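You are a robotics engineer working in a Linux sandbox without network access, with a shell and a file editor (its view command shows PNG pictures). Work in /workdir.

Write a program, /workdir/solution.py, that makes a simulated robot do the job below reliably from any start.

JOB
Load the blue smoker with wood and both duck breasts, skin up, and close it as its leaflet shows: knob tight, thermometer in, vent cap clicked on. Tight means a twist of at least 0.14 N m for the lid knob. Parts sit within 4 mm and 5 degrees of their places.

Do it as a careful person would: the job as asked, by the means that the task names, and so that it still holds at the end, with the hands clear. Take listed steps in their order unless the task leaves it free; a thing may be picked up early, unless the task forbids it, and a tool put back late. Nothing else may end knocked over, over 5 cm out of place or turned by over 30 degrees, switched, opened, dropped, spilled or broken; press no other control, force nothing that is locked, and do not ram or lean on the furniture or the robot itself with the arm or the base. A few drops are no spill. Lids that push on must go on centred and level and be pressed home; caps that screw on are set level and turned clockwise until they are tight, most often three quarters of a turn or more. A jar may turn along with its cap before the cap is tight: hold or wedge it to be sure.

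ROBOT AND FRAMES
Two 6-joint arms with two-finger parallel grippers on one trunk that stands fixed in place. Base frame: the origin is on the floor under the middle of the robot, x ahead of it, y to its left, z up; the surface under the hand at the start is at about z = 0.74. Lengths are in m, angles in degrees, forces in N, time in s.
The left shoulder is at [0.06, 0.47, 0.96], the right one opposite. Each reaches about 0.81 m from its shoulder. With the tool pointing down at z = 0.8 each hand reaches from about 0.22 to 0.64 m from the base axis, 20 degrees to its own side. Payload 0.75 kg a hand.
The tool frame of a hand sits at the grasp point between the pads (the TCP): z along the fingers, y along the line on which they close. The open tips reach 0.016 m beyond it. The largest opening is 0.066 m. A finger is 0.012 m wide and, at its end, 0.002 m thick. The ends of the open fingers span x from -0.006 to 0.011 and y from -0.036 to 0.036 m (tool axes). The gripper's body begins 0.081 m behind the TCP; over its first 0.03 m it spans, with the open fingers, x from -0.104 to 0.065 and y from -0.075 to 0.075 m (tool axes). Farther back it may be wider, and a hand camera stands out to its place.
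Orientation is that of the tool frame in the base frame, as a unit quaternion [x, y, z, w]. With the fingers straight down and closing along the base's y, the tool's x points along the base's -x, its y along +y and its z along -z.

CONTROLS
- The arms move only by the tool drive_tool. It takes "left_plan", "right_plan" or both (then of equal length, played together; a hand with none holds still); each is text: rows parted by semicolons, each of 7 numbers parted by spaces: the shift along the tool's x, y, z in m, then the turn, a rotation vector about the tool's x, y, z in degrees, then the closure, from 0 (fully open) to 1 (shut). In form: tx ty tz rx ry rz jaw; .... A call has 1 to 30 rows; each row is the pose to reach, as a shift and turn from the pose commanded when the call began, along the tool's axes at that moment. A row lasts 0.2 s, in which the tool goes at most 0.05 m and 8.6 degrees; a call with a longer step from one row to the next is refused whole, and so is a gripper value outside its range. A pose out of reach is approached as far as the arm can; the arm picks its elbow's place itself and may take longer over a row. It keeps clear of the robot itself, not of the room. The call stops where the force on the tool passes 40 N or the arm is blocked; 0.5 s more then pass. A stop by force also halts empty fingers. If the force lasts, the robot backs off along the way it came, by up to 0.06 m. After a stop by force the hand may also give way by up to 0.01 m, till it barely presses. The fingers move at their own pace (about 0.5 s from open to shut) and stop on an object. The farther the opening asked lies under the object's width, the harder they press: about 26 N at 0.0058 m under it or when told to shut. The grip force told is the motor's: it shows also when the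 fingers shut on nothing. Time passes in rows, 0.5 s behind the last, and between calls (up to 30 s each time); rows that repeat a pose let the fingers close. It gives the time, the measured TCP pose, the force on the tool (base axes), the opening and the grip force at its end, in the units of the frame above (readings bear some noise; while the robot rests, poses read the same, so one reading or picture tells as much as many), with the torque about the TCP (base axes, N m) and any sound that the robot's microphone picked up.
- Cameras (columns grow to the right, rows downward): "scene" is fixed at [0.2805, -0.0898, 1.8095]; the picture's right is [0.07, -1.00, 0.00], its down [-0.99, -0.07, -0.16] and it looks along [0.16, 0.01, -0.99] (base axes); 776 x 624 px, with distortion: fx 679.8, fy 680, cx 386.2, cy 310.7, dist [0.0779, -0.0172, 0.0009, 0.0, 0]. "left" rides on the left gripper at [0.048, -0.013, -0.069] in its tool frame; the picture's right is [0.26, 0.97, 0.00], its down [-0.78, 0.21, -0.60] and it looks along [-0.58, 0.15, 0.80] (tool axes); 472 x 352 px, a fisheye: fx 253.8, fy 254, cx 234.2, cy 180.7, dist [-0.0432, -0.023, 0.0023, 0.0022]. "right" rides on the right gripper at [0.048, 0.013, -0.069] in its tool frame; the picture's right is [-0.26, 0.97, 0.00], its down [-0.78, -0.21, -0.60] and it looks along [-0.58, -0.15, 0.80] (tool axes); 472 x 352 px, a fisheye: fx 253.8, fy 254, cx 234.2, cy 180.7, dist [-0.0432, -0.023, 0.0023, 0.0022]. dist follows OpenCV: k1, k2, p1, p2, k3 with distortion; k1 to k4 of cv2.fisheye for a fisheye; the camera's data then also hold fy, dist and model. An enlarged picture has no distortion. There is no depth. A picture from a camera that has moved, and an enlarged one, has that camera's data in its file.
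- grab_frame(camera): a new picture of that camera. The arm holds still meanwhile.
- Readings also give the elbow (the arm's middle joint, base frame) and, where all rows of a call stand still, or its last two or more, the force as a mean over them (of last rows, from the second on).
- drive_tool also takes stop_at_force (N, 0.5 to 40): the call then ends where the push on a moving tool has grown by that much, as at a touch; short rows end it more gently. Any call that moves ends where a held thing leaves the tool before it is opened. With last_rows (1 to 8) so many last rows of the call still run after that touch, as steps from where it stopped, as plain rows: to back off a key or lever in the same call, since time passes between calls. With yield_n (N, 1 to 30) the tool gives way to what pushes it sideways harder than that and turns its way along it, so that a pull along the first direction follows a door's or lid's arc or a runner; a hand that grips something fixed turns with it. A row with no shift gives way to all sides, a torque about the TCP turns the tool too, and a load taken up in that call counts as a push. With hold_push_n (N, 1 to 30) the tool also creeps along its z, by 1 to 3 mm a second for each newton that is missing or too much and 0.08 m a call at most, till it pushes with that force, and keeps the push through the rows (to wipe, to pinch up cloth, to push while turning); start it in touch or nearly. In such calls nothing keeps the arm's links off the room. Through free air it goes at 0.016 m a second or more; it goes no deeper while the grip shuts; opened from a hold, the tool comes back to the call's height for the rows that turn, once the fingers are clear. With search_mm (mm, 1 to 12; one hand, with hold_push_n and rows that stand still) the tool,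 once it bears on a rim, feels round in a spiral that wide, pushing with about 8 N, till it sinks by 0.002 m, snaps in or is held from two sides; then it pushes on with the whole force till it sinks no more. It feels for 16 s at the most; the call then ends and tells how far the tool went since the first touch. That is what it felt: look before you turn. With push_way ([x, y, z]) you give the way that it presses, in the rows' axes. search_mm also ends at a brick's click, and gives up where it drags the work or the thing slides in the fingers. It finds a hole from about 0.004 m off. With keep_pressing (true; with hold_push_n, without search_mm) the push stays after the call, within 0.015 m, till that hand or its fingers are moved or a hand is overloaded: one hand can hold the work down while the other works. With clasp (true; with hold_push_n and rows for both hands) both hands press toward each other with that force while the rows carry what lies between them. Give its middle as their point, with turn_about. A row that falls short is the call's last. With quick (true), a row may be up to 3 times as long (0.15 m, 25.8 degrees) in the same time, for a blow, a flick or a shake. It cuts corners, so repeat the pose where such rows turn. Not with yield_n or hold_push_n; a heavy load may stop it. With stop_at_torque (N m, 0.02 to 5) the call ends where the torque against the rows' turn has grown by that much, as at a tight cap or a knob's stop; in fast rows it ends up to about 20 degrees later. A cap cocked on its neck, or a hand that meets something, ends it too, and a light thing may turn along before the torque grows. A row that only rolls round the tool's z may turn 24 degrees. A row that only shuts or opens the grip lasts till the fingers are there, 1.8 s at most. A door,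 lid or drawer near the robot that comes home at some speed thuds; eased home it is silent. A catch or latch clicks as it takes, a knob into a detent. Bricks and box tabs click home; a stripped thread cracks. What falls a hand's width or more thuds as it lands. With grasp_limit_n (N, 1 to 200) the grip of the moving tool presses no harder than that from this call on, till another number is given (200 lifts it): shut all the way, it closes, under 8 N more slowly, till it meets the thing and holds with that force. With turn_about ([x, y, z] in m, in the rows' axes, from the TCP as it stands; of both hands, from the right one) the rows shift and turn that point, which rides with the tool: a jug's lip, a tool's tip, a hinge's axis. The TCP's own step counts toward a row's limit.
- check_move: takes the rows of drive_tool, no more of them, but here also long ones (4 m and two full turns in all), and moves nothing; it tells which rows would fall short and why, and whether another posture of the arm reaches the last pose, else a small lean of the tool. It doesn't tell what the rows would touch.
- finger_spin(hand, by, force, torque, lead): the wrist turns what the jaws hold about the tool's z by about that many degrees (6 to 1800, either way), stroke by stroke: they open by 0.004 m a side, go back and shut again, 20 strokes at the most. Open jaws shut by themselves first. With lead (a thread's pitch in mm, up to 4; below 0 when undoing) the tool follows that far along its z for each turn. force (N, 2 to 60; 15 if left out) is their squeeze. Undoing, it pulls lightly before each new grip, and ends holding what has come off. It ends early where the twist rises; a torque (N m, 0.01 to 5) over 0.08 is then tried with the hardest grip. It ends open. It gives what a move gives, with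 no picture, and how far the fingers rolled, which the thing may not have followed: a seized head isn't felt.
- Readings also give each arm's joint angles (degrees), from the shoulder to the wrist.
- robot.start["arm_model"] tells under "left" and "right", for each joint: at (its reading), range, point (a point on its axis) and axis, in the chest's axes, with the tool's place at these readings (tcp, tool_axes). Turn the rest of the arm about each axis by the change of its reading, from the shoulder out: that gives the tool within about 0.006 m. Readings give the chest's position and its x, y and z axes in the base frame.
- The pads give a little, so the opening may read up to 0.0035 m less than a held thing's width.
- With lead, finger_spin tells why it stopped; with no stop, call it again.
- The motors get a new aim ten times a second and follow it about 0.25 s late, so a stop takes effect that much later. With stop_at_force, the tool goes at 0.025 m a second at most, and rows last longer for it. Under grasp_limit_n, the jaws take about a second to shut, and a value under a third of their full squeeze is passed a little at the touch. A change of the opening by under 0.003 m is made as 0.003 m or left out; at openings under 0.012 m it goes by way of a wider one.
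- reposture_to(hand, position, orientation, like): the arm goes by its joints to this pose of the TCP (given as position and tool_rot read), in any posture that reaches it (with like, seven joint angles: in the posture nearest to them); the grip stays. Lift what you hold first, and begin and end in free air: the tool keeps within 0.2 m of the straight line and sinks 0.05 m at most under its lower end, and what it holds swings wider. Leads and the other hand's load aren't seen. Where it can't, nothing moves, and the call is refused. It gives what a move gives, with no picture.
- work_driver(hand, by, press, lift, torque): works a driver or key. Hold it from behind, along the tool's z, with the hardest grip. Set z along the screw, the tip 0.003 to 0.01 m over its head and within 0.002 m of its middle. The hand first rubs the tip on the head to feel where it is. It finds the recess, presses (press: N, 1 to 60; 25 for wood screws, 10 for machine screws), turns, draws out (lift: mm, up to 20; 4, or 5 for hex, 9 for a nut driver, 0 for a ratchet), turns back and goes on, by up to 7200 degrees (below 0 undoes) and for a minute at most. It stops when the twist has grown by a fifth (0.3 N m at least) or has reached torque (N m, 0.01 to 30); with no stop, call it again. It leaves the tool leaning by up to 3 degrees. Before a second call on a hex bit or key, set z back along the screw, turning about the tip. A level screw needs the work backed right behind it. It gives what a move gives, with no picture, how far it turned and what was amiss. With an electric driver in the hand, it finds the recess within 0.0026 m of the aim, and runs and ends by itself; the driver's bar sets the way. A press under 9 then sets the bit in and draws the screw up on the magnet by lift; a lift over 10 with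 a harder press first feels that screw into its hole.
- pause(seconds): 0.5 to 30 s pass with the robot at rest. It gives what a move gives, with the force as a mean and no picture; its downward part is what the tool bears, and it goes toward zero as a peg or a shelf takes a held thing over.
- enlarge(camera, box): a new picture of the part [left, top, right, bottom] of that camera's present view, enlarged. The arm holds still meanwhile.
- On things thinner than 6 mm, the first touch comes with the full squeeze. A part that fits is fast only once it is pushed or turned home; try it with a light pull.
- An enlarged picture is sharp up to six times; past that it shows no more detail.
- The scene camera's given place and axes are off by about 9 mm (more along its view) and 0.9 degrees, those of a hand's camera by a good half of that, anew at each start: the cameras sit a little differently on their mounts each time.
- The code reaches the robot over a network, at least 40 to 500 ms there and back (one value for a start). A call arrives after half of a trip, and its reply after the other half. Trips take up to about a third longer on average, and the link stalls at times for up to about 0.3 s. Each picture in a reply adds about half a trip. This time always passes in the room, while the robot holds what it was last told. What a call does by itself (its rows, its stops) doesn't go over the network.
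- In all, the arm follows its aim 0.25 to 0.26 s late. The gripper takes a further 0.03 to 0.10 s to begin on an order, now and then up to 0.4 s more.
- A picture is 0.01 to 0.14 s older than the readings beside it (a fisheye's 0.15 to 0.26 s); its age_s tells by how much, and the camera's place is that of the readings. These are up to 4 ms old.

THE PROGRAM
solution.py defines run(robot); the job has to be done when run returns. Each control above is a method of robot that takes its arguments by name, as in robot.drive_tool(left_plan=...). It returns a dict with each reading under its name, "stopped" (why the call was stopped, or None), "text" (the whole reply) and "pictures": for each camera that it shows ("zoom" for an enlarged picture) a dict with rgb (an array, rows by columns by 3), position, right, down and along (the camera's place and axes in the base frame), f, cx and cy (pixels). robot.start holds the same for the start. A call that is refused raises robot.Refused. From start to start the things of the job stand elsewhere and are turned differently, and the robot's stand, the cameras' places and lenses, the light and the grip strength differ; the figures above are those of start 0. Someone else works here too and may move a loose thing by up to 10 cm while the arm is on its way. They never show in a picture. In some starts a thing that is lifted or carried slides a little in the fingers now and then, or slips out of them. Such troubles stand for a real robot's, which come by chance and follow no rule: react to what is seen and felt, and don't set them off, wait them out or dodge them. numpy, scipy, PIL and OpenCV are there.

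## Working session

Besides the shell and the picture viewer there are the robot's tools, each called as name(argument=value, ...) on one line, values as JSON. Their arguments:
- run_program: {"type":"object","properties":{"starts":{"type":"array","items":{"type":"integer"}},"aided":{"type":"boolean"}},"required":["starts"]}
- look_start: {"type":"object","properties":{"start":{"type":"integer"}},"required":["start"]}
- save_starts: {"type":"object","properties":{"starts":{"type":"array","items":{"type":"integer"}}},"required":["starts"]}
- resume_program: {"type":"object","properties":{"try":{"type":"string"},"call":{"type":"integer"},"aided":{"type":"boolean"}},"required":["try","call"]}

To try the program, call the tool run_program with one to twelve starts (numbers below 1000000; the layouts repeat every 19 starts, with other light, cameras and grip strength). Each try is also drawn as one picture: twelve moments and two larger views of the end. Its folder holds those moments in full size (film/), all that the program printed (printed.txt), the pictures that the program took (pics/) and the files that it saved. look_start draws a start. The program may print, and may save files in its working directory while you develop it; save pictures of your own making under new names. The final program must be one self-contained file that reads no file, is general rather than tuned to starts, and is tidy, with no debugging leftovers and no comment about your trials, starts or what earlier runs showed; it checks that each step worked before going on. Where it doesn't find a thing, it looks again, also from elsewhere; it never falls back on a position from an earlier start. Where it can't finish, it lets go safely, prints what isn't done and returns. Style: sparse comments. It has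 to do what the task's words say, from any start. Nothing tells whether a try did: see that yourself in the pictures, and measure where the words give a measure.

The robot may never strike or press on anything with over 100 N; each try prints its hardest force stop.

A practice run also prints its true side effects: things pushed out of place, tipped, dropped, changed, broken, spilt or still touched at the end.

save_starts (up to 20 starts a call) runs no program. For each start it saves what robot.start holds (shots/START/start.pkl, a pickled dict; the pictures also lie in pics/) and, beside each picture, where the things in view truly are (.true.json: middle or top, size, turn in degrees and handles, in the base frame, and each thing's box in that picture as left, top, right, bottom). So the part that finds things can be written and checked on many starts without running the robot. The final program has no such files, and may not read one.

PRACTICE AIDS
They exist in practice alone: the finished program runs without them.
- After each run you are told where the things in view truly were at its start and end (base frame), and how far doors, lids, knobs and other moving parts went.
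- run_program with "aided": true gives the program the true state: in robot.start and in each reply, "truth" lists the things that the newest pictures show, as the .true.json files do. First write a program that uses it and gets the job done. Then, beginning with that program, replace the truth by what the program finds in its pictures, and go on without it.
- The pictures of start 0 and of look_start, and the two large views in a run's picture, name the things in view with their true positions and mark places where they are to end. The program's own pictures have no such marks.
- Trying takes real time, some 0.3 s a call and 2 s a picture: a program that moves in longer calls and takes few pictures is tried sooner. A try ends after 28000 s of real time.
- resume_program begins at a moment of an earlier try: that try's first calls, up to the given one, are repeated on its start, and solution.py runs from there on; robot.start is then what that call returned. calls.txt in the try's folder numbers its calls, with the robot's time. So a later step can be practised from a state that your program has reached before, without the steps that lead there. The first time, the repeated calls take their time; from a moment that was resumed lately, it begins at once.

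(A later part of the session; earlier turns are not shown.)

```bash
cd /workdir/runs/021_start3 && awk '$1>470' trace.txt | grep -E "GRASP|AUDIT|REST|!!!|grasp miss|STATE|stirred|lowered|grasp_limit|fit (lid|knob)" | sed -E 's/ sd \[.*//; s/dev \[[^]]*\]//' | cut -c1-150 | head -70; awk '$1>=495 && $1<=512' trace.txt | grep -E "play|  miss" | cut -c1-130
```

```text
471 play left 3  F [ 2.  -5.  -1.3] w 57.2 {'grasp_limit_n': 200} 
473   AUDIT duck 2 vs pan err [ 0.6 -3.  -0.4] yaw -0.2 tilt est 0.1 true 0 true rel [ -0.2 -48.   50. ] yaw 0.0
476   fit lid BAD 0.84 180 [-0.3  0.   1.2  0.  -0.   0. ]
476   fit knob BAD 0.99 60 [ 0.2 -0.5 -0.8  0.   0.1  0.1]
476 STATE before lid
476 GRASP lid left (45, 10, 0, 10) [589.5 268.  740. ]
478 play left 3  F [-18.5   6.1  -2.5] w 25.9 {'grasp_limit_n': 200} 
479   fit lid ok 0.78 87 [ 1.2 -2.6  1.7 -0.2 -0.   0. ]
481   fit lid ok 0.86 69 [ 0.1 -0.3  0.7 -0.  -0.   0.1]
483   fit lid ok 0.87 73 [-0.2 -0.4 -0.2  0.1  0.1  0. ]
489   fit lid ok 0.88 64 [-0.1  0.1 -0.1  0.   0.1  0. ]
489   AUDIT lid vs world err [-0.3  4.9  0.1] yaw 0.7 tilt est 0.0 true 0 
489   grasp miss [ 0.2  0.2  1.  -0.2 -0.6  0.1]
490 play left 5  F [-11.5   5.5   2.9] w 5.0 {'grasp_limit_n': 200} 
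492   fit lid ok 0.96 45 [ 0.2 -0.3 -0.1 -0.6 -0.4  0.1]
497   fit lid ok 0.92 43 [ 0.1 -0.1 -0.3 -0.1 -0.2  0.1]
497   AUDIT lid vs pan err [-1.3  0.  -0.1] yaw 0.3 tilt est 0.7 true 1 true rel [-3.  -2.1 73. ] yaw 0.0
498   fit lid ok 0.92 43 [ 0.6 -0.4  1.9 -0.  -0.  -0.1]
498   AUDIT lid vs pan err [-0.7 -0.6  0.8] yaw 0.1 tilt est 0.7 true 1 true rel [-3.  -2.1 73. ] yaw 0.0
500   fit lid ok 0.92 44 [ 0.  -0.  -0.2  0.  -0.1  0.1]
500   AUDIT lid vs pan err [-0.1 -0.4  0.3] yaw -0.7 tilt est 0.5 true 1 true rel [-1. -1. 79.] yaw 1.0
501   fit lid ok 0.79 39 [ 0.2  0.1  1.4 -0.  -0.  -0.1]
501   AUDIT lid vs pan err [-0.9 -0.5  0.7] yaw -0.7 tilt est 0.5 true 1 true rel [-1. -0. 79.] yaw 1.0
506   fit lid ok 0.92 44 [-0.   0.  -0.1 -0.   0.   0. ]
506   AUDIT lid vs pan err [-0.6  0.4  0.2] yaw -0.2 tilt est 0.2 true 0 true rel [ 0.  0. 64.] yaw 0.0
507   fit lid ok 0.8 38 [-0.   0.4  0.7  0.   0.  -0. ]
507   AUDIT lid vs pan err [-0.6  0.6  0.4] yaw -0.2 tilt est 0.2 true 0 true rel [ 0.  0. 64.] yaw 0.0
511   fit lid ok 0.92 44 [ 0.  -0.  -0.1 -0.  -0.   0. ]
511   AUDIT lid vs pan err [-0.   0.4  0.6] yaw -0.0 tilt est 0.1 true 0 true rel [-1. -0. 66.] yaw 0.0
512   fit lid ok 0.88 42 [-0.2 -0.3  0.3 -0.  -0.   0. ]
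512   AUDIT lid vs pan err [-0.2  0.3  0.8] yaw -0.0 tilt est 0.1 true 0 true rel [-1. -0. 66.] yaw 0.0
516   fit lid ok 0.92 44 [-0.  0. -0. -0.  0.  0.]
516   AUDIT lid vs pan err [ 0.1 -0.5  1.2] yaw 0.1 tilt est 0.1 true 0 true rel [-1. -0. 62.] yaw 0.0
517   fit lid ok 0.85 40 [-0.1  0.1  0.4  0.   0.  -0.1]
517   AUDIT lid vs pan err [ 0.  -0.5  1.3] yaw 0.1 tilt est 0.1 true 0 true rel [-1. -0. 62.] yaw 0.0
519   stirred to 0 miss [-0.4  0.7 -0.5 -0.  -0.1 -0.2]
520   lowered to -1.2 miss [-0.4  0.7 -1.8 -0.  -0.1 -0.1]
521   lowered to -2.5 miss [-0.4  0.6 -3.  -0.1 -0.  -0.1]
522   fit lid ok 0.94 47 [ 0.1 -0.2  0.  -0.1 -0.1 -0. ]
522   AUDIT lid vs pan err [-0.5  0.3  0.5] yaw 0.0 tilt est 0.0 true 0 true rel [ 1.  1. 55.] yaw 0.0
523   fit lid ok 0.77 36 [ 0.3 -0.1  0.5  0.  -0.  -0. ]
523   AUDIT lid vs pan err [-0.3  0.2  0.7] yaw 0.0 tilt est 0.0 true 0 true rel [ 1.  1. 55.] yaw 0.0
523 REST 0.5448077106195797
525 play left 3  F [ 1.5 -1.4 -1. ] w 13.0 {'grasp_limit_n': 200} 
527   fit lid ok 0.8 61 [ 0.1 -0.3  1.5  0.1 -0.1 -0.1]
527   AUDIT lid vs pan err [-0.  -0.5  0.2] yaw -0.1 tilt est 0.1 true 0 true rel [ 1.  1. 55.] yaw 0.0
530   fit knob BAD 0.99 60 [ 0.3 -0.5 -0.9  0.   0.1  0.1]
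530 STATE before knob
530 GRASP knob right (0, 0, 0, 8) [ 298.1 -327.7  739.9]
532 play right 3  F [-0.5 -0.2  3.3] w 51.8 {'grasp_limit_n': 200} 
533   fit knob ok 0.98 60 [ 1.3  0.9 -1.2 -0.2  0.2  0.1]
535   fit knob ok 0.88 54 [ 0.9  0.1 -1.7 -0.   0.1 -0.1]
537   fit knob ok 0.93 57 [ 0.6 -0.1 -1.3  0.   0.1  0.1]
546   fit knob ok 0.92 57 [ 0.3  0.2 -1.2 -0.1  0.  -0.1]
546   AUDIT knob vs world err [ 4.6 -0.6 -0.1] yaw 2.9 tilt est 0.0 true 0 
546   grasp miss [-0.4 -1.5  0.9 -0.3  0.2 -0.4]
547 play right 5  F [ 4.5  1.4 -1.7] w 34.6 {'grasp_limit_n': 200} 
549   fit knob ok 0.98 39 [ 0.5 -0.2 -0.3  0.2  0.5 -0.1]
553   fit knob ok 0.89 36 [ 0.2 -0.4 -0.8  0.4  0.  -0. ]
553   fit lid ok 0.74 81 [-1.5 -0.7  1.2  0.2  0.2  0.1]
553   AUDIT knob vs lid err [ 1.7 -1.7 -1.7] yaw 2.1 tilt est 0.5 true 0 true rel [-3.  -1.1 66. ] yaw -137.0
558   fit knob ok 0.89 36 [ 0.1 -0.3 -0.5  0.   0.  -0.1]
558   fit lid ok 0.76 84 [-0.6  0.   0.   0.1  0.1  0.1]
558   AUDIT knob vs lid err [ 1.8 -1.  -2. ] yaw 1.9 tilt est 0.3 true 0 true rel [-1. -2. 58.] yaw -137.0
558 STATE end
495 play left 3 dev [ 0.2  0.7  1.2 -0.4 -0.2  0.7] F [-10.8  22.2  -5.4] w 5.0 {} 
495   miss [-2.5  0.8 -4.4  0.3  0.8 -0.6] q [ 0.1  0.2  0.3 -0.7 -0.   0.8] way [1 0 1 0 0 1]
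496 play left 5 dev [ 0.1  0.7  0.2 -0.5  0.3  0.5] F [-0.3 -0.3  1.1] w 5.0 {} 
496   miss [-3.1  2.7 -4.9  0.7  0.5  0.2] q [-0.1  0.1  0.8 -0.1  0.  -0.3] way [1 0 0 0 1 1]
499 play left 5 dev [-0.   3.4  1.3 -0.1  0.1 -0.3] F [  0.9  -1.7 -11.7] w 5.0 {} 
499   miss [-1.   0.7  1.4 -0.1  0.4  0.3] q [ 0.1 -0.2  0.1 -0.4  0.2 -0.1] way [0 1 1 1 0 0]
502 play left 6 dev [ 0.2  0.6  0.4 -0.4  0.1  0. ] F [ 1.7 -4.1  3.4] w 5.0 {} 
502   miss [ 1.1  0.4  0.  -0.  -0.2 -0.3] q [ 0.1 -0.1  0.2  0.1 -0.2  0.3] way [1 0 0 0 1 0]
503 play left 3 dev [ 0.2  0.6  0.5  0.1 -0.   0.2] F [-0.1  0.8  0.7] w 5.0 {} 
503   miss [ 0.2  0.7 -0.6  0.1 -0.1  0.2] q [-0.  -0.   0.2  0.2 -0.1 -0.2] way [1 0 0 1 0 1]
504 play left 3 dev [ 0.1  0.8  0.5  0.1  0.1 -0.2] F [-1.9  3.5  0.6] w 5.0 {} 
504   miss [-0.6  0.2 -1.5  0.2  0.1 -0.2] q [-0.   0.2 -0.  -0.   0.1  0.1] way [1 0 0 1 1 0]
505 play left 3 dev [ 0.1  3.6  0.4 -0.4  0.3  0.4] F [  0.1   0.1 -10.5] w 5.0 {} 
505   miss [-0.6  0.2 -1.7  0.3  0.1 -0.2] q [-0.   0.2 -0.1 -0.   0.1  0.2] way [1 1 0 0 1 1]
508 play left 3 dev [-0.1  3.7  0.4  0.   0.   0.4] F [ 10.2 -19.2  -7.8] w 5.0 {} 
508   miss [-0.8 -0.7 -0.7 -0.   0.  -0.1] q [-0.1  0.1 -0.  -0.1 -0.1  0. ] way [0 1 0 1 1 1]
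509 play left 3 dev [-0.1  3.6  0.4 -0.3 -0.   0.1] F [  9.2 -18.9  -7.6] w 5.0 {} 
509   miss [ 0.5  0.   1.3 -0.1 -0.1  0.3] q [ 0.  -0.1  0.   0.1 -0.  -0.3] way [0 1 0 0 0 1]
510 play left 3 dev [-0.1  3.5  0.5  0.1  0.3 -0.1] F [  3.2  -6.8 -10.3] w 5.0 {} 
510   miss [-0.   1.1  0.2  0.3  0.  -0.1] q [ 0.  -0.   0.   0.1  0.3  0.1] way [0 1 0 1 0 0]
```

```bash
cd /workdir; ls; ls src dev; wc -l src/*.py dev/*.py
```

```text
dev
pics
runs
shots
solution.py
src
start0
dev:
a1.py
a2.py
a3.py
a4.py
arm0.py
arm1.py
b1.py
b2.py
b3.py
b4.py
b5.py
b6.py
ba.py
base.py
build.sh
c1.py
c2.py
c3.py
cal0.pkl
cal_3.pkl
cal_8.pkl
crops.py
devpre.py
dims.py
dry.py
f1.py
f2.py
g1.py
g2.py
g3.py
g4.py
geo.py
kin0.py
lay.py
leaf.py
lib.py
m0.png
m1.png
m2.png
m3.png
main_a.py
main_b.py
mk.sh
mont.py
mount.pkl
o1.txt
o2.txt
panT.pkl
sheet.py
sv.py
t1.py
t10.py
t2.py
t3.py
t4.py
t5.py
t6.py
t7.py
t8.py
t9.py
v.png
v1.png
vis0.py
x0.py
x1.py
x2.py
x3.py
x4.py

src:
a_geometry.py
b_camera.py
c_models.py
d_belief.py
e_arm.py
f_world.py
g_survey.py
h_plan.py
i_hands.py
k_job.py
   155 src/a_geometry.py
   123 src/b_camera.py
   177 src/c_models.py
   120 src/d_belief.py
   192 src/e_arm.py
   182 src/f_world.py
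   216 src/g_survey.py
   101 src/h_plan.py
   158 src/i_hands.py
   138 src/k_job.py
     9 dev/a1.py
    26 dev/a2.py
    13 dev/a3.py
    33 dev/a4.py
    39 dev/arm0.py
    55 dev/arm1.py
    20 dev/b1.py
    11 dev/b2.py
     8 dev/b3.py
    16 dev/b4.py
     8 dev/b5.py
    15 dev/b6.py
    62 dev/ba.py
    77 dev/base.py
     9 dev/c1.py
    43 dev/c2.py
    17 dev/c3.py
    15 dev/crops.py
    63 dev/devpre.py
    47 dev/dims.py
    22 dev/dry.py
    19 dev/f1.py
    51 dev/f2.py
    14 dev/g1.py
    14 dev/g2.py
    34 dev/g3.py
    35 dev/g4.py
    91 dev/geo.py
    27 dev/kin0.py
    15 dev/lay.py
    59 dev/leaf.py
    43 dev/lib.py
    19 dev/main_a.py
    16 dev/main_b.py
    15 dev/mont.py
    14 dev/sheet.py
    12 dev/sv.py
     8 dev/t1.py
     7 dev/t10.py
    23 dev/t2.py
    23 dev/t3.py
    19 dev/t4.py
    12 dev/t5.py
    10 dev/t6.py
    29 dev/t7.py
     9 dev/t8.py
    21 dev/t9.py
   106 dev/vis0.py
    36 dev/x0.py
    21 dev/x1.py
    16 dev/x2.py
    23 dev/x3.py
    26 dev/x4.py
  3037 total
```

```bash
cd /workdir; cat src/a_geometry.py src/b_camera.py
```

```text
"""Loads and closes the duck smoker. Lengths are in mm, angles in degrees."""
import itertools
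from functools import lru_cache

import cv2
import numpy as np
from numpy.linalg import inv, norm
from scipy.ndimage import median_filter
from scipy.spatial import ConvexHull
from scipy.spatial.transform import Rotation

EX, EY, EZ = np.eye(3)
TABLE = 740.0
DOWN = np.diag([-1.0, 1.0, -1.0])


class Trouble(Exception):
    """A step did not work out."""


# ---------------------------------------------------------------- geometry

def turn(vector):
    return cv2.Rodrigues(np.radians(np.asarray(vector, float)))[0]


def turn_of(R):
    return np.degrees(Rotation.from_matrix(R[:3, :3]).as_rotvec())


def rx(angle):
    c, s = np.cos(np.radians(angle)), np.sin(np.radians(angle))
    return np.array([[1, 0, 0], [0, c, -s], [0, s, c]])


def ry(angle):
    c, s = np.cos(np.radians(angle)), np.sin(np.radians(angle))
    return np.array([[c, 0, s], [0, 1, 0], [-s, 0, c]])


def rz(angle):
    c, s = np.cos(np.radians(angle)), np.sin(np.radians(angle))
    return np.array([[c, -s, 0], [s, c, 0], [0, 0, 1]])


def wrap(angle, period=360):
    return (angle + period / 2) % period - period / 2


def unit(v):
    return v / (norm(v, axis=-1, keepdims=True) + 1e-12)


def pose(position=(0, 0, 0), R=np.eye(3)):
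    T = np.eye(4)
    T[:3, :3], T[:3, 3] = R, position
    return T


def flat(x, y, yaw, z=TABLE):
    return pose([x, y, z], rz(yaw))


def yaw_of(T):
    return np.degrees(np.arctan2(T[1, 0] - T[0, 1], T[0, 0] + T[1, 1]))


def tilt_of(T):
    return np.degrees(np.arccos(np.clip(T[2, 2], -1, 1)))


def apply(T, points):
    return np.asarray(points, float) @ T[:3, :3].T + T[:3, 3]


def nudge(T, step):
    return pose(T[:3, 3] + step[:3], turn(step[3:]) @ T[:3, :3])


def between(A, B):
    return np.r_[B[:3, 3] - A[:3, 3], turn_of(B[:3, :3] @ A[:3, :3].T)]


def raised(T, height):
    return pose(T[:3, 3] + height * EZ, T[:3, :3])


def at_height(T, z):
    return raised(T, z - T[2, 3])


def creases_of(hull):
    """The ends of a hull's edges, the faces on their two sides and the cosine between these."""
    face, slot = np.nonzero(hull.neighbors > np.arange(len(hull.neighbors))[:, None])
    faces = face, hull.neighbors[face, slot]
    ends = [hull.points[hull.simplices[face, (slot + k) % 3]] for k in (1, 2)]
    return ends, faces, (hull.equations[faces[0], :3] * hull.equations[faces[1], :3]).sum(1)


class Solid:
    """The convex hull of some corners."""

    def __init__(self, corners):
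        self.corners = np.array(corners, float)
        self.hull = ConvexHull(self.corners)
        self.planes = np.unique(self.hull.equations.round(4), axis=0)

    def wire(self):
        ends, _, cosine = creases_of(self.hull)
        return np.vstack([np.linspace(a, b, int(norm(b - a) / 6) + 2) for a, b, c in zip(*ends, cosine) if c < 0.999])

    def gap(self, points):
        return (points @ self.planes[:, :3].T + self.planes[:, 3]).max(-1)

    def crossing(self, eye, points, grow):
        """Where the rays to the points enter (1 is the point itself); inf if they miss."""
        height = self.planes[:, :3] @ eye + self.planes[:, 3] - grow
        rate = (points - eye) @ self.planes[:, :3].T + 1e-9
        t = -height / rate
        enter, leave = np.where(rate < 0, t, 0).max(1), np.where(rate > 0, t, np.inf).min(1)
        return np.where(enter < leave, enter, np.inf)


class Body:
    """A rigid shape made of solids."""

    def __init__(self, solids):
        self.solids = solids
        self.wire = np.unique(np.vstack([solid.wire() for solid in solids]).round(1), axis=0)
        self.low, self.high = self.wire.min(0), self.wire.max(0)
        self.middle, self.radius = (self.low + self.high) / 2, norm(self.high - self.low) / 2

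    def gap_to(self, points, far):
        points = points[((points > self.low - far) & (points < self.high + far)).all(1)]
        return min([far] + [solid.gap(points).min() for solid in self.solids if len(points)])

    def gap(self, T, other, U, far=30):
        """About the distance between this body at T and another at U, up to far."""
        into = inv(U) @ T
        if norm(apply(into, self.middle) - other.middle) > self.radius + other.radius + far:
            return far
        return min(other.gap_to(apply(into, self.wire), far), self.gap_to(apply(inv(into), other.wire), far))


def box(xs, ys, zs):
    return Solid(list(itertools.product(xs, ys, zs)))


def slab(a, b, z0, z1):
    return box((-a, a), (-b, b), (z0, z1))


def drum(r, z0, z1, y=0):
    return Solid([rz(a) @ [r, 0, z] + y * EY for a in range(0, 360, 30) for z in (z0, z1)])


# ---------------------------------------------------------------- pictures

def sample(image, pixels, mode=cv2.INTER_LINEAR):
    pixels = pixels.astype("f4")
    return cv2.remap(image, pixels[..., 0], pixels[..., 1], mode, borderMode=cv2.BORDER_CONSTANT)


class Shot:
    """A picture as brightness, blueness and greenness, with its lens and place."""

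    def __init__(self, data):
        self.lens = data
        u, _, v = np.linalg.svd(np.c_[data["right"], data["down"], data["along"]])
        self.T = pose(np.array(data["position"]) * 1000, u @ v)
        self.size = np.array(data["rgb"].shape[1::-1])
        r, g, b = np.moveaxis(cv2.GaussianBlur(data["rgb"].astype("f4"), (0, 0), 0.7), 2, 0)
        total = r + g + b + 30
        self.tones = np.dstack([np.log(total) / 2, 1.5 * (b - r) / total, (2 * g - r - b) / total])
        self.free = np.pad(np.ones(self.size[::-1] - 6, "u1"), 3)
        self.fisheye = data.get("model") == "fisheye"
        if self.fisheye:
            y, x = np.mgrid[:self.size[1], :self.size[0]]
            radius = np.hypot(x - data["cx"], y - data["cy"]).astype(int)
            lit = np.bincount(radius.ravel(), total.ravel() > 100) / np.maximum(1, np.bincount(radius.ravel()))
            self.free[radius > np.nonzero(lit > 0.15)[0].max(initial=200) - 8] = 0

    def project(self, points):
        lens = self.lens
        x, y, z = np.moveaxis((np.asarray(points, float) - self.T[:3, 3]) @ self.T[:3, :3], -1, 0)
        if self.fisheye:
            r = np.hypot(x, y) + 1e-9
            t, k = np.arctan2(r, z), lens["dist"]
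            q = np.minimum(t * t, 2)
            gain = t * (1 + q * (k[0] + q * (k[1] + q * (k[2] + q * k[3])))) / r
            a, b = x * gain, y * gain
        else:
            a, b = x / np.maximum(z, 1), y / np.maximum(z, 1)
            if "dist" in lens:
                q, k = np.minimum(a * a + b * b, 2), lens["dist"]
                gain = 1 + q * (k[0] + q * (k[1] + q * k[4]))
                a, b = (a * gain + 2 * k[2] * a * b + k[3] * (q + 2 * a * a),
                        b * gain + k[2] * (q + 2 * b * b) + 2 * k[3] * a * b)
        return np.stack([lens["f"] * a + lens["cx"], lens.get("fy", lens["f"]) * b + lens["cy"]], -1)

    def hide(self, T, solid, margin):
        """Masks the pixels that a solid covers, with a margin in mm."""
        corners = apply(T, solid.corners)
        cloud = (corners[:, None] + corners[None]).reshape(-1, 3) / 2
        depth = (cloud - self.T[:3, 3]) @ self.T[:3, 2]
        if (depth > 5).sum() < 3:
            return
        hull = cv2.convexHull(np.clip(self.project(cloud[depth > 5]), -5000, 5000).astype("i4"))
        reach = margin * self.lens["f"] / max(60, norm(corners.mean(0) - self.T[:3, 3]))
        cv2.fillConvexPoly(self.free, hull, 0)
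        cv2.polylines(self.free, [hull], True, 0, int(2 * reach) + 1)


def fit_edges(shot, edges_at, T0, spread, rounds=3):
    """Fits a model's edges to a picture, starting from T0 with the covariance spread.

    Returns the step from T0, its information matrix, and the share and number of edge points matched.
    """
    rng = np.random.default_rng(0)
    root = np.linalg.cholesky(spread + 1e-8 * np.eye(6))
    z, doubt = np.zeros(6), np.eye(6) * 1.5
    for stage in range(rounds + 2):
        T = nudge(T0, root @ z)
        edges = edges_at(T)
        points = apply(T, edges[:, :3])
        u = shot.project(points)
        seen = sample(shot.free, np.r_[u, [[0, 0]]][None], cv2.INTER_NEAREST)[0, :-1] > 0
        if seen.sum() < 8:
            return np.zeros(6), np.zeros((6, 6)), 0.0, 0
        edges, points, u = edges[seen], points[seen], u[seen]
        tangent = unit(shot.project(points + 0.1 * edges[:, 3:6] @ T[:3, :3].T) - u)
        normal = np.c_[-tangent[:, 1], tangent[:, 0]]
        normal *= np.sign(((shot.project(points + 0.1 * edges[:, 6:9] @ T[:3, :3].T) - u) * normal).sum(1))[:, None]
        J = np.stack([((shot.project(apply(nudge(T, d / 100), edges[:, :3])) - u) * normal).sum(1) * 100
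                      for d in np.eye(6)], 1)
        A, index = J @ root, np.arange(len(u))
        reach = np.clip(1.5 * np.sqrt(((A @ doubt) * A).sum(1)), 3, 10)[:, None, None] * np.linspace(-1, 1, 7)[:, None]
        weight = edges[:, 12] * sample(shot.free, u[:, None] + normal[:, None] * reach, cv2.INTER_NEAREST).all(1) + 1e-6
        searching = stage < rounds
        pitch = max(0.5, np.sqrt(np.mean(((A @ doubt) * A).sum(1))) / 8) if searching else 0.5
        half = 28 if searching else 10
        offsets = np.arange(-half - 2, half + 3) * pitch
        lines = u[:, None] + normal[:, None] * offsets[:, None]
        profile = sample(cv2.GaussianBlur(shot.tones, (0, 0), min(pitch, 12)) if pitch > 0.8 else shot.tones, lines)
        slope, cue = profile[:, 4:] - profile[:, :-4], edges[:, None, 9:12]
        free = sample(shot.free, lines, cv2.INTER_NEAREST)
        free, size = free[:, 4:] * free[:, :-4], norm(slope, axis=2)
        response = size * np.where(cue.any(2), 0.1 + np.maximum((unit(slope) * cue).sum(2), 0) ** 2, 1) * free
        if searching:
            score = np.where(free > 0, response / (response + 0.15), 0.15) * weight[:, None]
            score = cv2.GaussianBlur(score.astype("f4"), (7, 1), 1.2, sigmaY=0.01)
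            crowd = rng.standard_normal((3000, 6)) @ np.linalg.cholesky(doubt).T
            for _ in range(5):
                bins = np.clip(np.rint(crowd @ A.T / pitch).astype(int) + half, 0, 2 * half)
                merit = score[index, bins].sum(1) / weight.sum() - 0.004 * ((crowd + z) ** 2).sum(1)
                best = crowd[np.argsort(-merit)[:60]]
                scatter = np.linalg.cholesky(np.cov(best.T) * 0.3 + doubt * 1e-5)
                crowd = np.r_[best, best[rng.integers(0, 60, 900)] + rng.standard_normal((900, 6)) @ scatter.T]
            z = z + best[0]
            doubt = inv(inv(doubt) + A.T @ A / len(A) * 6 / max(2 * pitch, 1.2) ** 2)
            continue
        k = np.clip((response * np.exp(-0.08 * offsets[2:-2] ** 2)).argmax(1), 1, 2 * half - 1)
        for _ in range(2):
            rises = [response[index, k + s] > response[index, k] for s in (1, -1)]
            k = np.clip(k + rises[0] - rises[1], 1, 2 * half - 1)
        left, peak, right = (response[index, k + s] for s in (-1, 0, 1))
        shift = (k - half + np.clip((right - left) / (4 * peak - 2 * left - 2 * right + 1e-6), -1, 1)) * pitch
        trust, step = weight * peak ** 2 / (peak ** 2 + 0.04 ** 2), np.zeros(6)
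        slack = max(0.7, 0.25 * shot.lens["f"] / norm(T[:3, 3] - shot.T[:3, 3]))
        for _ in range(8):
            miss = (shift - A @ step) / slack
            w = trust / (1 + miss ** 2) ** 2 / (2 * slack) ** 2
            step = np.linalg.solve(A.T @ (A * w[:, None]) + np.eye(6), A.T @ (w * shift) - z)
        z = z + step
    matched = trust * (abs(miss) < 1.7)
    DBG.append((shot, u + normal * (A @ step)[:, None], matched / weight))  # DEV
    return root @ z, J.T @ (J * w[:, None]), matched.sum() / weight.sum(), int((matched > weight / 2).sum())
```

```bash
cd /workdir; cat src/c_models.py src/d_belief.py
```

```text
# ---------------------------------------------------------------- shapes of the things
# A thing's frame is at the middle of its foot. An edge row holds a point, its tangent, the way
# inward, the change of tone expected on going inward (or zeros) and a weight.

WOOD, BLUE, STEEL, BLACK = (0, -0.26, 0), (-0.15, 0.44, 0.06), (0, 0, 0), (-0.45, 0, 0)
WHITE, RED, SKIN, WIRE = (0.15, -0.03, 0), (-0.1, -0.74, -0.5), (0.05, -0.25, -0.05), (0.3, 0, 0)
ANY, DARKER, LIGHTER = (0, 0, 0), (-1, 0, 0), (1, 0, 0)


def edge_rows(points, tangents, inward, cue, weight):
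    parts = (tangents, inward, cue)
    return np.c_[points, np.hstack([np.broadcast_to(p, points.shape) for p in parts]), np.full(len(points), weight)]


def line(a, b, inward, cue=ANY, weight=1.0, count=20):
    return edge_rows(np.linspace(a, b, count), unit(np.subtract(b, a)), inward, cue, weight)


def ring(centre, radius, cue, weight=1.0, count=24):
    out = np.array([rz(a)[:, 0] for a in np.arange(count) * 360 / count])
    return edge_rows(centre + radius * out, np.cross(EZ, out), -out, cue, weight)


class Outline:
    """The rim, and the sharp edges inside it, of a convex shape as seen from a point."""

    def __init__(self, corners, tone, count, weight=1.0, creases=0.0):
        hull = ConvexHull(corners)
        self.tone, self.count, self.weight, self.creases = tone, count, weight, creases
        self.middle, self.planes = hull.points[hull.vertices].mean(0), hull.equations
        self.ends, self.faces, cosine = creases_of(hull)
        self.sharp = cosine < 0.5

    def edges(self, eye):
        front = self.planes[:, :3] @ eye + self.planes[:, 3] > 0
        one, other = front[self.faces[0]], front[self.faces[1]]
        rim = one != other
        use = rim | (one & other & self.sharp & (self.creases > 0))
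        a, b, rim = self.ends[0][use], self.ends[1][use], rim[use]
        if not len(a):
            return np.zeros((0, 13))
        length = norm(unit(a - eye) - unit(b - eye), axis=1)
        total = np.cumsum(length)
        at = (np.arange(self.count) + 0.5) / self.count * total[-1]
        k = np.searchsorted(total, at)
        points = b[k] + (a[k] - b[k]) * ((total[k] - at) / length[k])[:, None]
        rows = edge_rows(points, unit(b[k] - a[k]), unit(self.middle - points), ANY, self.weight)
        rows[rim[k], 9:12] = np.nan
        rows[~rim[k], 12] *= self.creases
        return rows


def lathe(profile, y=0):
    return np.array([rz(a) @ [r, 0, z] + y * EY for a in range(0, 360, 9) for r, z in profile])


def stack(levels, corner=0.0):
    """Corners of rounded rectangles given as half length, half width and height."""
    return np.array([np.r_[np.sign(rz(a)[:2, 0]) * [x - corner, y - corner], z] + corner * rz(a)[:, 0]
                     for a in np.add.outer([0, 90, 180, 270], [1, 45, 89]).ravel() for x, y, z in levels])


def breast(profile, power=2.7):
    t = np.radians(np.arange(0, 360, 7.5))
    x, y = (np.sign(v) * abs(v) ** (2 / power) for v in (np.cos(t), np.sin(t)))
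    return np.vstack([np.c_[x * a, y * b, np.full(len(t), z)] for a, b, z in profile])


class Kind(Body):
    def __init__(self, size, tone, solids, outlines, marks=()):
        super().__init__(solids)
        self.size, self.tone, self.outlines = np.array(size, float), tone, outlines
        self.marks = np.vstack([np.zeros((0, 13)), *marks])


def grid_wires():
    thin, thick = (lathe([(r, -1), (r, 1)])[::3] for r in (0.95, 1.5))
    wires = [Outline((thin * [1, 1, 56])[:, [2, 0, 1]] + [0, 12.07 * k, 2.6], WIRE, 8, 0.3) for k in range(-7, 8) if k]
    for half, far, order in ((54, 97, [2, 0, 1]), (88, 61.9, [0, 2, 1])):
        wires += [Outline((thick * [1, 1, half])[:, order] + np.array([s * far, 1.6, 0])[order], WIRE, 36)
                  for s in (-1, 1)]
    return wires


PAN_WALLS = [part for s in (-1, 1) for part in (box((s * 65, s * 68), (-103, 103), (0, 62)),
                                                box((-68, 68), (s * 100, s * 103), (0, 62)),
                                                box((s * 60, s * 65), (-81, 81), (42, 46.5)))]
COLLAR, GROMMET = -70.1, 83.3
BLOCK = np.array([[s * x * k, s * y * k, z] for x, y in ((15.95, 12.45), (-14.4, 14)) for s in (-1, 1)
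                  for k, z in ((0.98, 0.1), (1, 16.8))])
KINDS = {
    "pan": Kind((136, 206, 62), BLUE, PAN_WALLS + [slab(66, 101, 0, 3)],
                [Outline(stack([(66.9, 101.9, 2.6), (68, 103, 6.6), (68, 103, 61.2)], 5), BLUE, 160)]),
    "lid": Kind((136, 206, 52), BLUE,
                [slab(67, 102, 7, 39.5), drum(3, 40, 52), drum(8, 40, 52, COLLAR), drum(8, 40, 48, GROMMET)],
                [Outline(stack([(68, 103, 7.2), (68, 103, 37.5), (66, 101, 40)], 5.5), BLUE, 140),
                 Outline(lathe([(8, 40), (8, 47), (7, 48)], GROMMET), BLACK, 24),
                 Outline(lathe([(8, 40), (8, 52)], COLLAR), STEEL, 20, 0.6),
                 Outline(lathe([(3, 40), (3, 52)]), STEEL, 12, 0.6)],
                [ring([0, COLLAR, 52], 5.3, DARKER, 0.6, 16)]),
    "guard": Kind((112, 188, 37), STEEL,
                  [slab(55, 93, 0, 26.5), slab(6, 50, 26, 37), box((-56, 56), (91, 94), (26, 30.5)),
                   box((-56, 56), (-94, -91), (26, 30.5))],
                  [Outline(stack([(56, 94, 26.8), (56, 94, 30)]), STEEL, 120),
                   Outline(stack([(6, 50, 26.5), (6, 50, 35), (4, 48, 37)]), STEEL, 40, 0.7)]),
    "grid": Kind((127, 197, 30), STEEL, [slab(62, 97, 0, 1), slab(20, 1.5, 2, 30)],
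                 grid_wires() + [Outline(stack([(19.8, 1.3, 3), (19.8, 1.3, 29.3)]), WOOD, 30, 0.7, 1)]),
    "block": Kind((32, 28, 17), WOOD, [Solid(BLOCK)], [Outline(BLOCK, WOOD, 72, creases=1)]),
    "duck": Kind((112, 50, 26), SKIN, [Solid(breast([(55, 24, 0), (55, 24, 14), (35, 13, 25)])[::3])],
                 [Outline(breast([(52.6, 22.2, 0), (55.6, 25.2, 6), (55.6, 25.2, 11), (53.2, 22.8, 18.6),
                                  (39.6, 16.2, 24.5)]), SKIN, 80)]),
    "knob": Kind((36, 36, 28), BLACK, [drum(17.5, 14, 27.5), drum(10, 0, 14)],
                 [Outline(lathe([(15, 14), (17, 15), (17.9, 17), (17.9, 25), (17, 27.1), (15, 28)]), BLACK, 60)]),
    "cap": Kind((24, 24, 17), RED, [drum(12, 0, 17)],
                [Outline(lathe([(11.9, 0), (11.9, 15.3), (11.4, 16.4), (10.3, 16.9)]), RED, 50)]),
    "thermometer": Kind((36, 36, 53), STEEL, [drum(18, 40, 52.4), drum(2, 0, 40)],
                        [Outline(lathe([(18, 40), (18, 52.4)]), STEEL, 30, 0.4)],
                        [ring([0, 0, 52.4], 17.8, LIGHTER, count=48), ring([0, 0, 52.8], 1.7, DARKER, count=10)]),
    "stand": Kind((80, 44, 40), WOOD, [slab(40, 22, 0, 40)],
                  [Outline(stack([(40, 22, 0), (40, 22, 40)]), WOOD, 110, creases=1)]),
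    "board": Kind((280, 66, 8), WHITE, [slab(140, 33, 0, 8)],
                  [Outline(stack([(140, 33, 0.5), (140, 33, 7.5)], 2), WHITE, 140)]),
}

TIP = np.array([2.7, 0, 16])
HAND_BODY = [box((-25, 38), (-75, 75), (-108, -81)), box((-104, -30), (-23, 23), (-140, -92)),
             box((-30, 32), (-32, 32), (-215, -100)), box((38, 68), (-27, 27), (-92, -65))]
PLATFORM = Body([box((100, 182), (-560, 560), (TABLE, 835))])


def finger_solids(width):
    """The two fingers, each as a blade and a knuckle, in the tool frame."""
    blade = [(-2.1, 0, 16), (7.5, 0, 16), (-2.1, 2.2, 16), (7.5, 2.2, 16),
             (-26, 6, -50), (21, 6, -50), (-26, 30, -50), (21, 30, -50)]
    knuckle = [(x, y, z) for x, z in ((18, -35), (30, -47), (28, -60), (20, -81), (-22, -81), (-27, -50))
               for y in (6, 26 if z > -55 else 38)]
    return [Solid((np.array(part) + width / 2 * EY) * [1, s, 1]) for part in (blade, knuckle) for s in (-1, 1)]


@lru_cache(None)
def hand_body(width):
    return Body(finger_solids(width) + HAND_BODY)


def finger_edges(width):
    rows = []
    for s in (-1, 1):
        y, out = s * (width / 2 + 0.12), s * EY
        inner, outer = np.array([-0.36, s * 0.1, -1]), np.array([0.2, s * 0.43, -1])
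        rows += [line([-1, y, 16.1], [5, y, 16.1], out - EZ, DARKER, count=8),
                 line([-2.1, y, 16] + 3 * inner, [-2.1, y, 16] + 50 * inner, out, DARKER, count=24),
                 line([7.5, y + s * 2.15, 16] + 2 * outer, [7.5, y + s * 2.15, 16] + 30 * outer, -EX, DARKER)]
    return np.vstack(rows)


def visible_edges(kind, T, eye, others):
    """The edges of a thing at T that the eye can see; others lists (kind, pose) of the things around."""
    local = apply(inv(T), eye)
    parts = [outline.edges(local) for outline in kind.outlines]
    tones = np.vstack([np.tile(o.tone, (len(p), 1)) for o, p in zip(kind.outlines, parts)] + [kind.marks[:, :3]])
    rows = np.vstack(parts + [kind.marks])
    behind, nearest = np.tile(np.array(WOOD), (len(rows), 1)), np.full(len(rows), np.inf)
    clear = np.ones(len(rows), bool)
    for other, place in [(kind, T)] + others:
        into = inv(place) @ T
        start, points = apply(into, local), apply(into, rows[:, :3])
        slack = 3 / norm(points - start, axis=1)
        for solid in other.solids:
            t = solid.crossing(start, points, -0.8 if place is T else 0.3)
            clear &= t > 1 - slack
            behind[t < nearest], nearest = other.tone, np.minimum(t, nearest)
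    contrast = tones - behind
    rim = np.isnan(rows[:, 9])
    rows[rim, 9:12] = (unit(contrast) * (norm(contrast, axis=1, keepdims=True) > 0.2))[rim]
    return rows[clear]


# ---------------------------------------------------------------- arm geometry

UPPER, BEND, FORE, HAND = 305.85, 11.227, 300.0, 199.7


def chain(side, q):
    """The tool's pose, and a point on and the direction of each joint's axis."""
    waist = rz(q[0])
    forearm = waist @ ry(q[1] + q[2])
    rolled = forearm @ rz(q[3])
    tool = rolled @ ry(q[4]) @ rz(q[5])
    shoulder = np.array([60, 470 * side, 960.0])
    elbow = shoulder + UPPER * (waist @ ry(q[1] + BEND))[:, 2]
    wrist = elbow + FORE * forearm[:, 2]
    return (pose(wrist + HAND * tool[:, 2], tool), np.array([shoulder, shoulder, elbow, wrist, wrist, wrist]),
            np.array([EZ, waist[:, 1], waist[:, 1], forearm[:, 2], rolled[:, 1], tool[:, 2]]))


def fk(side, q):
    return chain(side, q)[0]


def jacobian(side, q):
    T, points, axes = chain(side, q)
    return np.r_[np.radians(np.cross(axes, T[:3, 3] - points).T), axes.T]


def ik(side, T):
    w = T[:3, 3] - HAND * T[:3, 2] - [60, 470 * side, 960]
    cosine = (w @ w - UPPER ** 2 - FORE ** 2) / (2 * UPPER * FORE)
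    if abs(cosine) >= 1:
        return None
    bend = np.arccos(cosine)
    upper = np.arctan2(np.hypot(w[0], w[1]), w[2]) - np.arctan2(FORE * np.sin(bend), UPPER + FORE * cosine)
    waist, upper, bend = np.degrees([np.arctan2(w[1], w[0]), upper, bend])
    M = (rz(waist) @ ry(upper + bend)).T @ T[:3, :3]
    wrist = [np.arctan2(M[1, 2], M[0, 2]), np.arccos(np.clip(M[2, 2], -1, 1)), np.arctan2(M[2, 1], -M[2, 0])]
    return np.r_[waist, upper - BEND, bend + BEND, np.degrees(wrist)]


def joint_loads(side, q):
    """How much of the arm's weight each joint bears, about 1 at full stretch."""
    outward = fk(side, q)[:3, 2] @ rz(q[0])[:, 0]
    upper, fore = np.sin(np.radians([q[1] + BEND, q[1] + q[2]]))
    return np.array([0, 0.6 * upper + 0.4 * fore + 0.1 * outward, fore + 0.25 * outward, 0, outward, 0])


# ---------------------------------------------------------------- estimation

class Belief:
    """An extended Kalman filter over named vectors and poses."""

    def __init__(self):
        self.value, self.slots, self.cov = {}, {}, np.zeros((0, 0))

    def __getitem__(self, name):
        return self.value[name]

    def save(self):
        return dict(self.value), self.cov.copy()

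    def restore(self, saved):
        self.value, self.cov = dict(saved[0]), saved[1].copy()

    def moved(self, name, step):
        value = self.value[name]
        return nudge(value, step) if value.ndim == 2 else value + step

    def put(self, name, value, sd):
        """Sets a block afresh, independent of all others."""
        if name not in self.slots:
            self.slots[name] = np.arange(len(sd)) + len(self.cov)
            self.cov = np.pad(self.cov, (0, len(sd)))
        slot = self.slots[name]
        self.value[name] = value
        self.cov[slot], self.cov[:, slot] = 0, 0
        self.cov[slot, slot] = np.square(sd)

    def blur(self, name, sd):
        self.cov[self.slots[name], self.slots[name]] += np.square(sd)

    def fade(self, name, keep, sd):
        slot = self.slots[name]
        self.value[name] = self.value[name] * keep
        self.cov[slot] *= keep
        self.cov[:, slot] *= keep
        self.blur(name, np.sqrt(1 - keep ** 2) * np.array(sd))

    def slope(self, function, names):
        """A pose that depends on the named blocks, and its derivative."""
        T, H = function(), np.zeros((6, len(self.cov)))
        for name in set(names):
            saved = self.value[name]
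            for column, step in zip(self.slots[name], np.eye(len(self.slots[name])) * 1e-3):
                self.value[name] = self.moved(name, step)
                H[:, column] = between(T, function()) * 1e3
                self.value[name] = saved
        return T, H

    def derive(self, name, function, names, sd):
        """Replaces a pose by a function of the present state."""
        T, H = self.slope(function, names)
        slot, cross = self.slots[name], H @ self.cov
        self.cov[slot], self.cov[:, slot] = cross, cross.T
        self.cov[np.ix_(slot, slot)] = cross @ H.T + np.diag(np.square(sd))
        self.value[name] = T

    def absorb(self, H, spread, step, information):
        """Takes in a step that was fitted with spread as its prior."""
        gain = self.cov @ H.T
        change = gain @ np.linalg.solve(spread, step)
        self.cov = self.cov - gain @ np.linalg.solve(information @ spread + np.eye(len(step)), information) @ gain.T
        self.cov = (self.cov + self.cov.T) / 2
        self.value = {name: self.moved(name, change[slot]) for name, slot in self.slots.items()}

    def measure(self, H, miss, sd):
        spread = H @ self.cov @ H.T + np.diag(np.square(sd))
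        self.absorb(H, spread, miss, np.eye(len(miss)) * 1e6)
```

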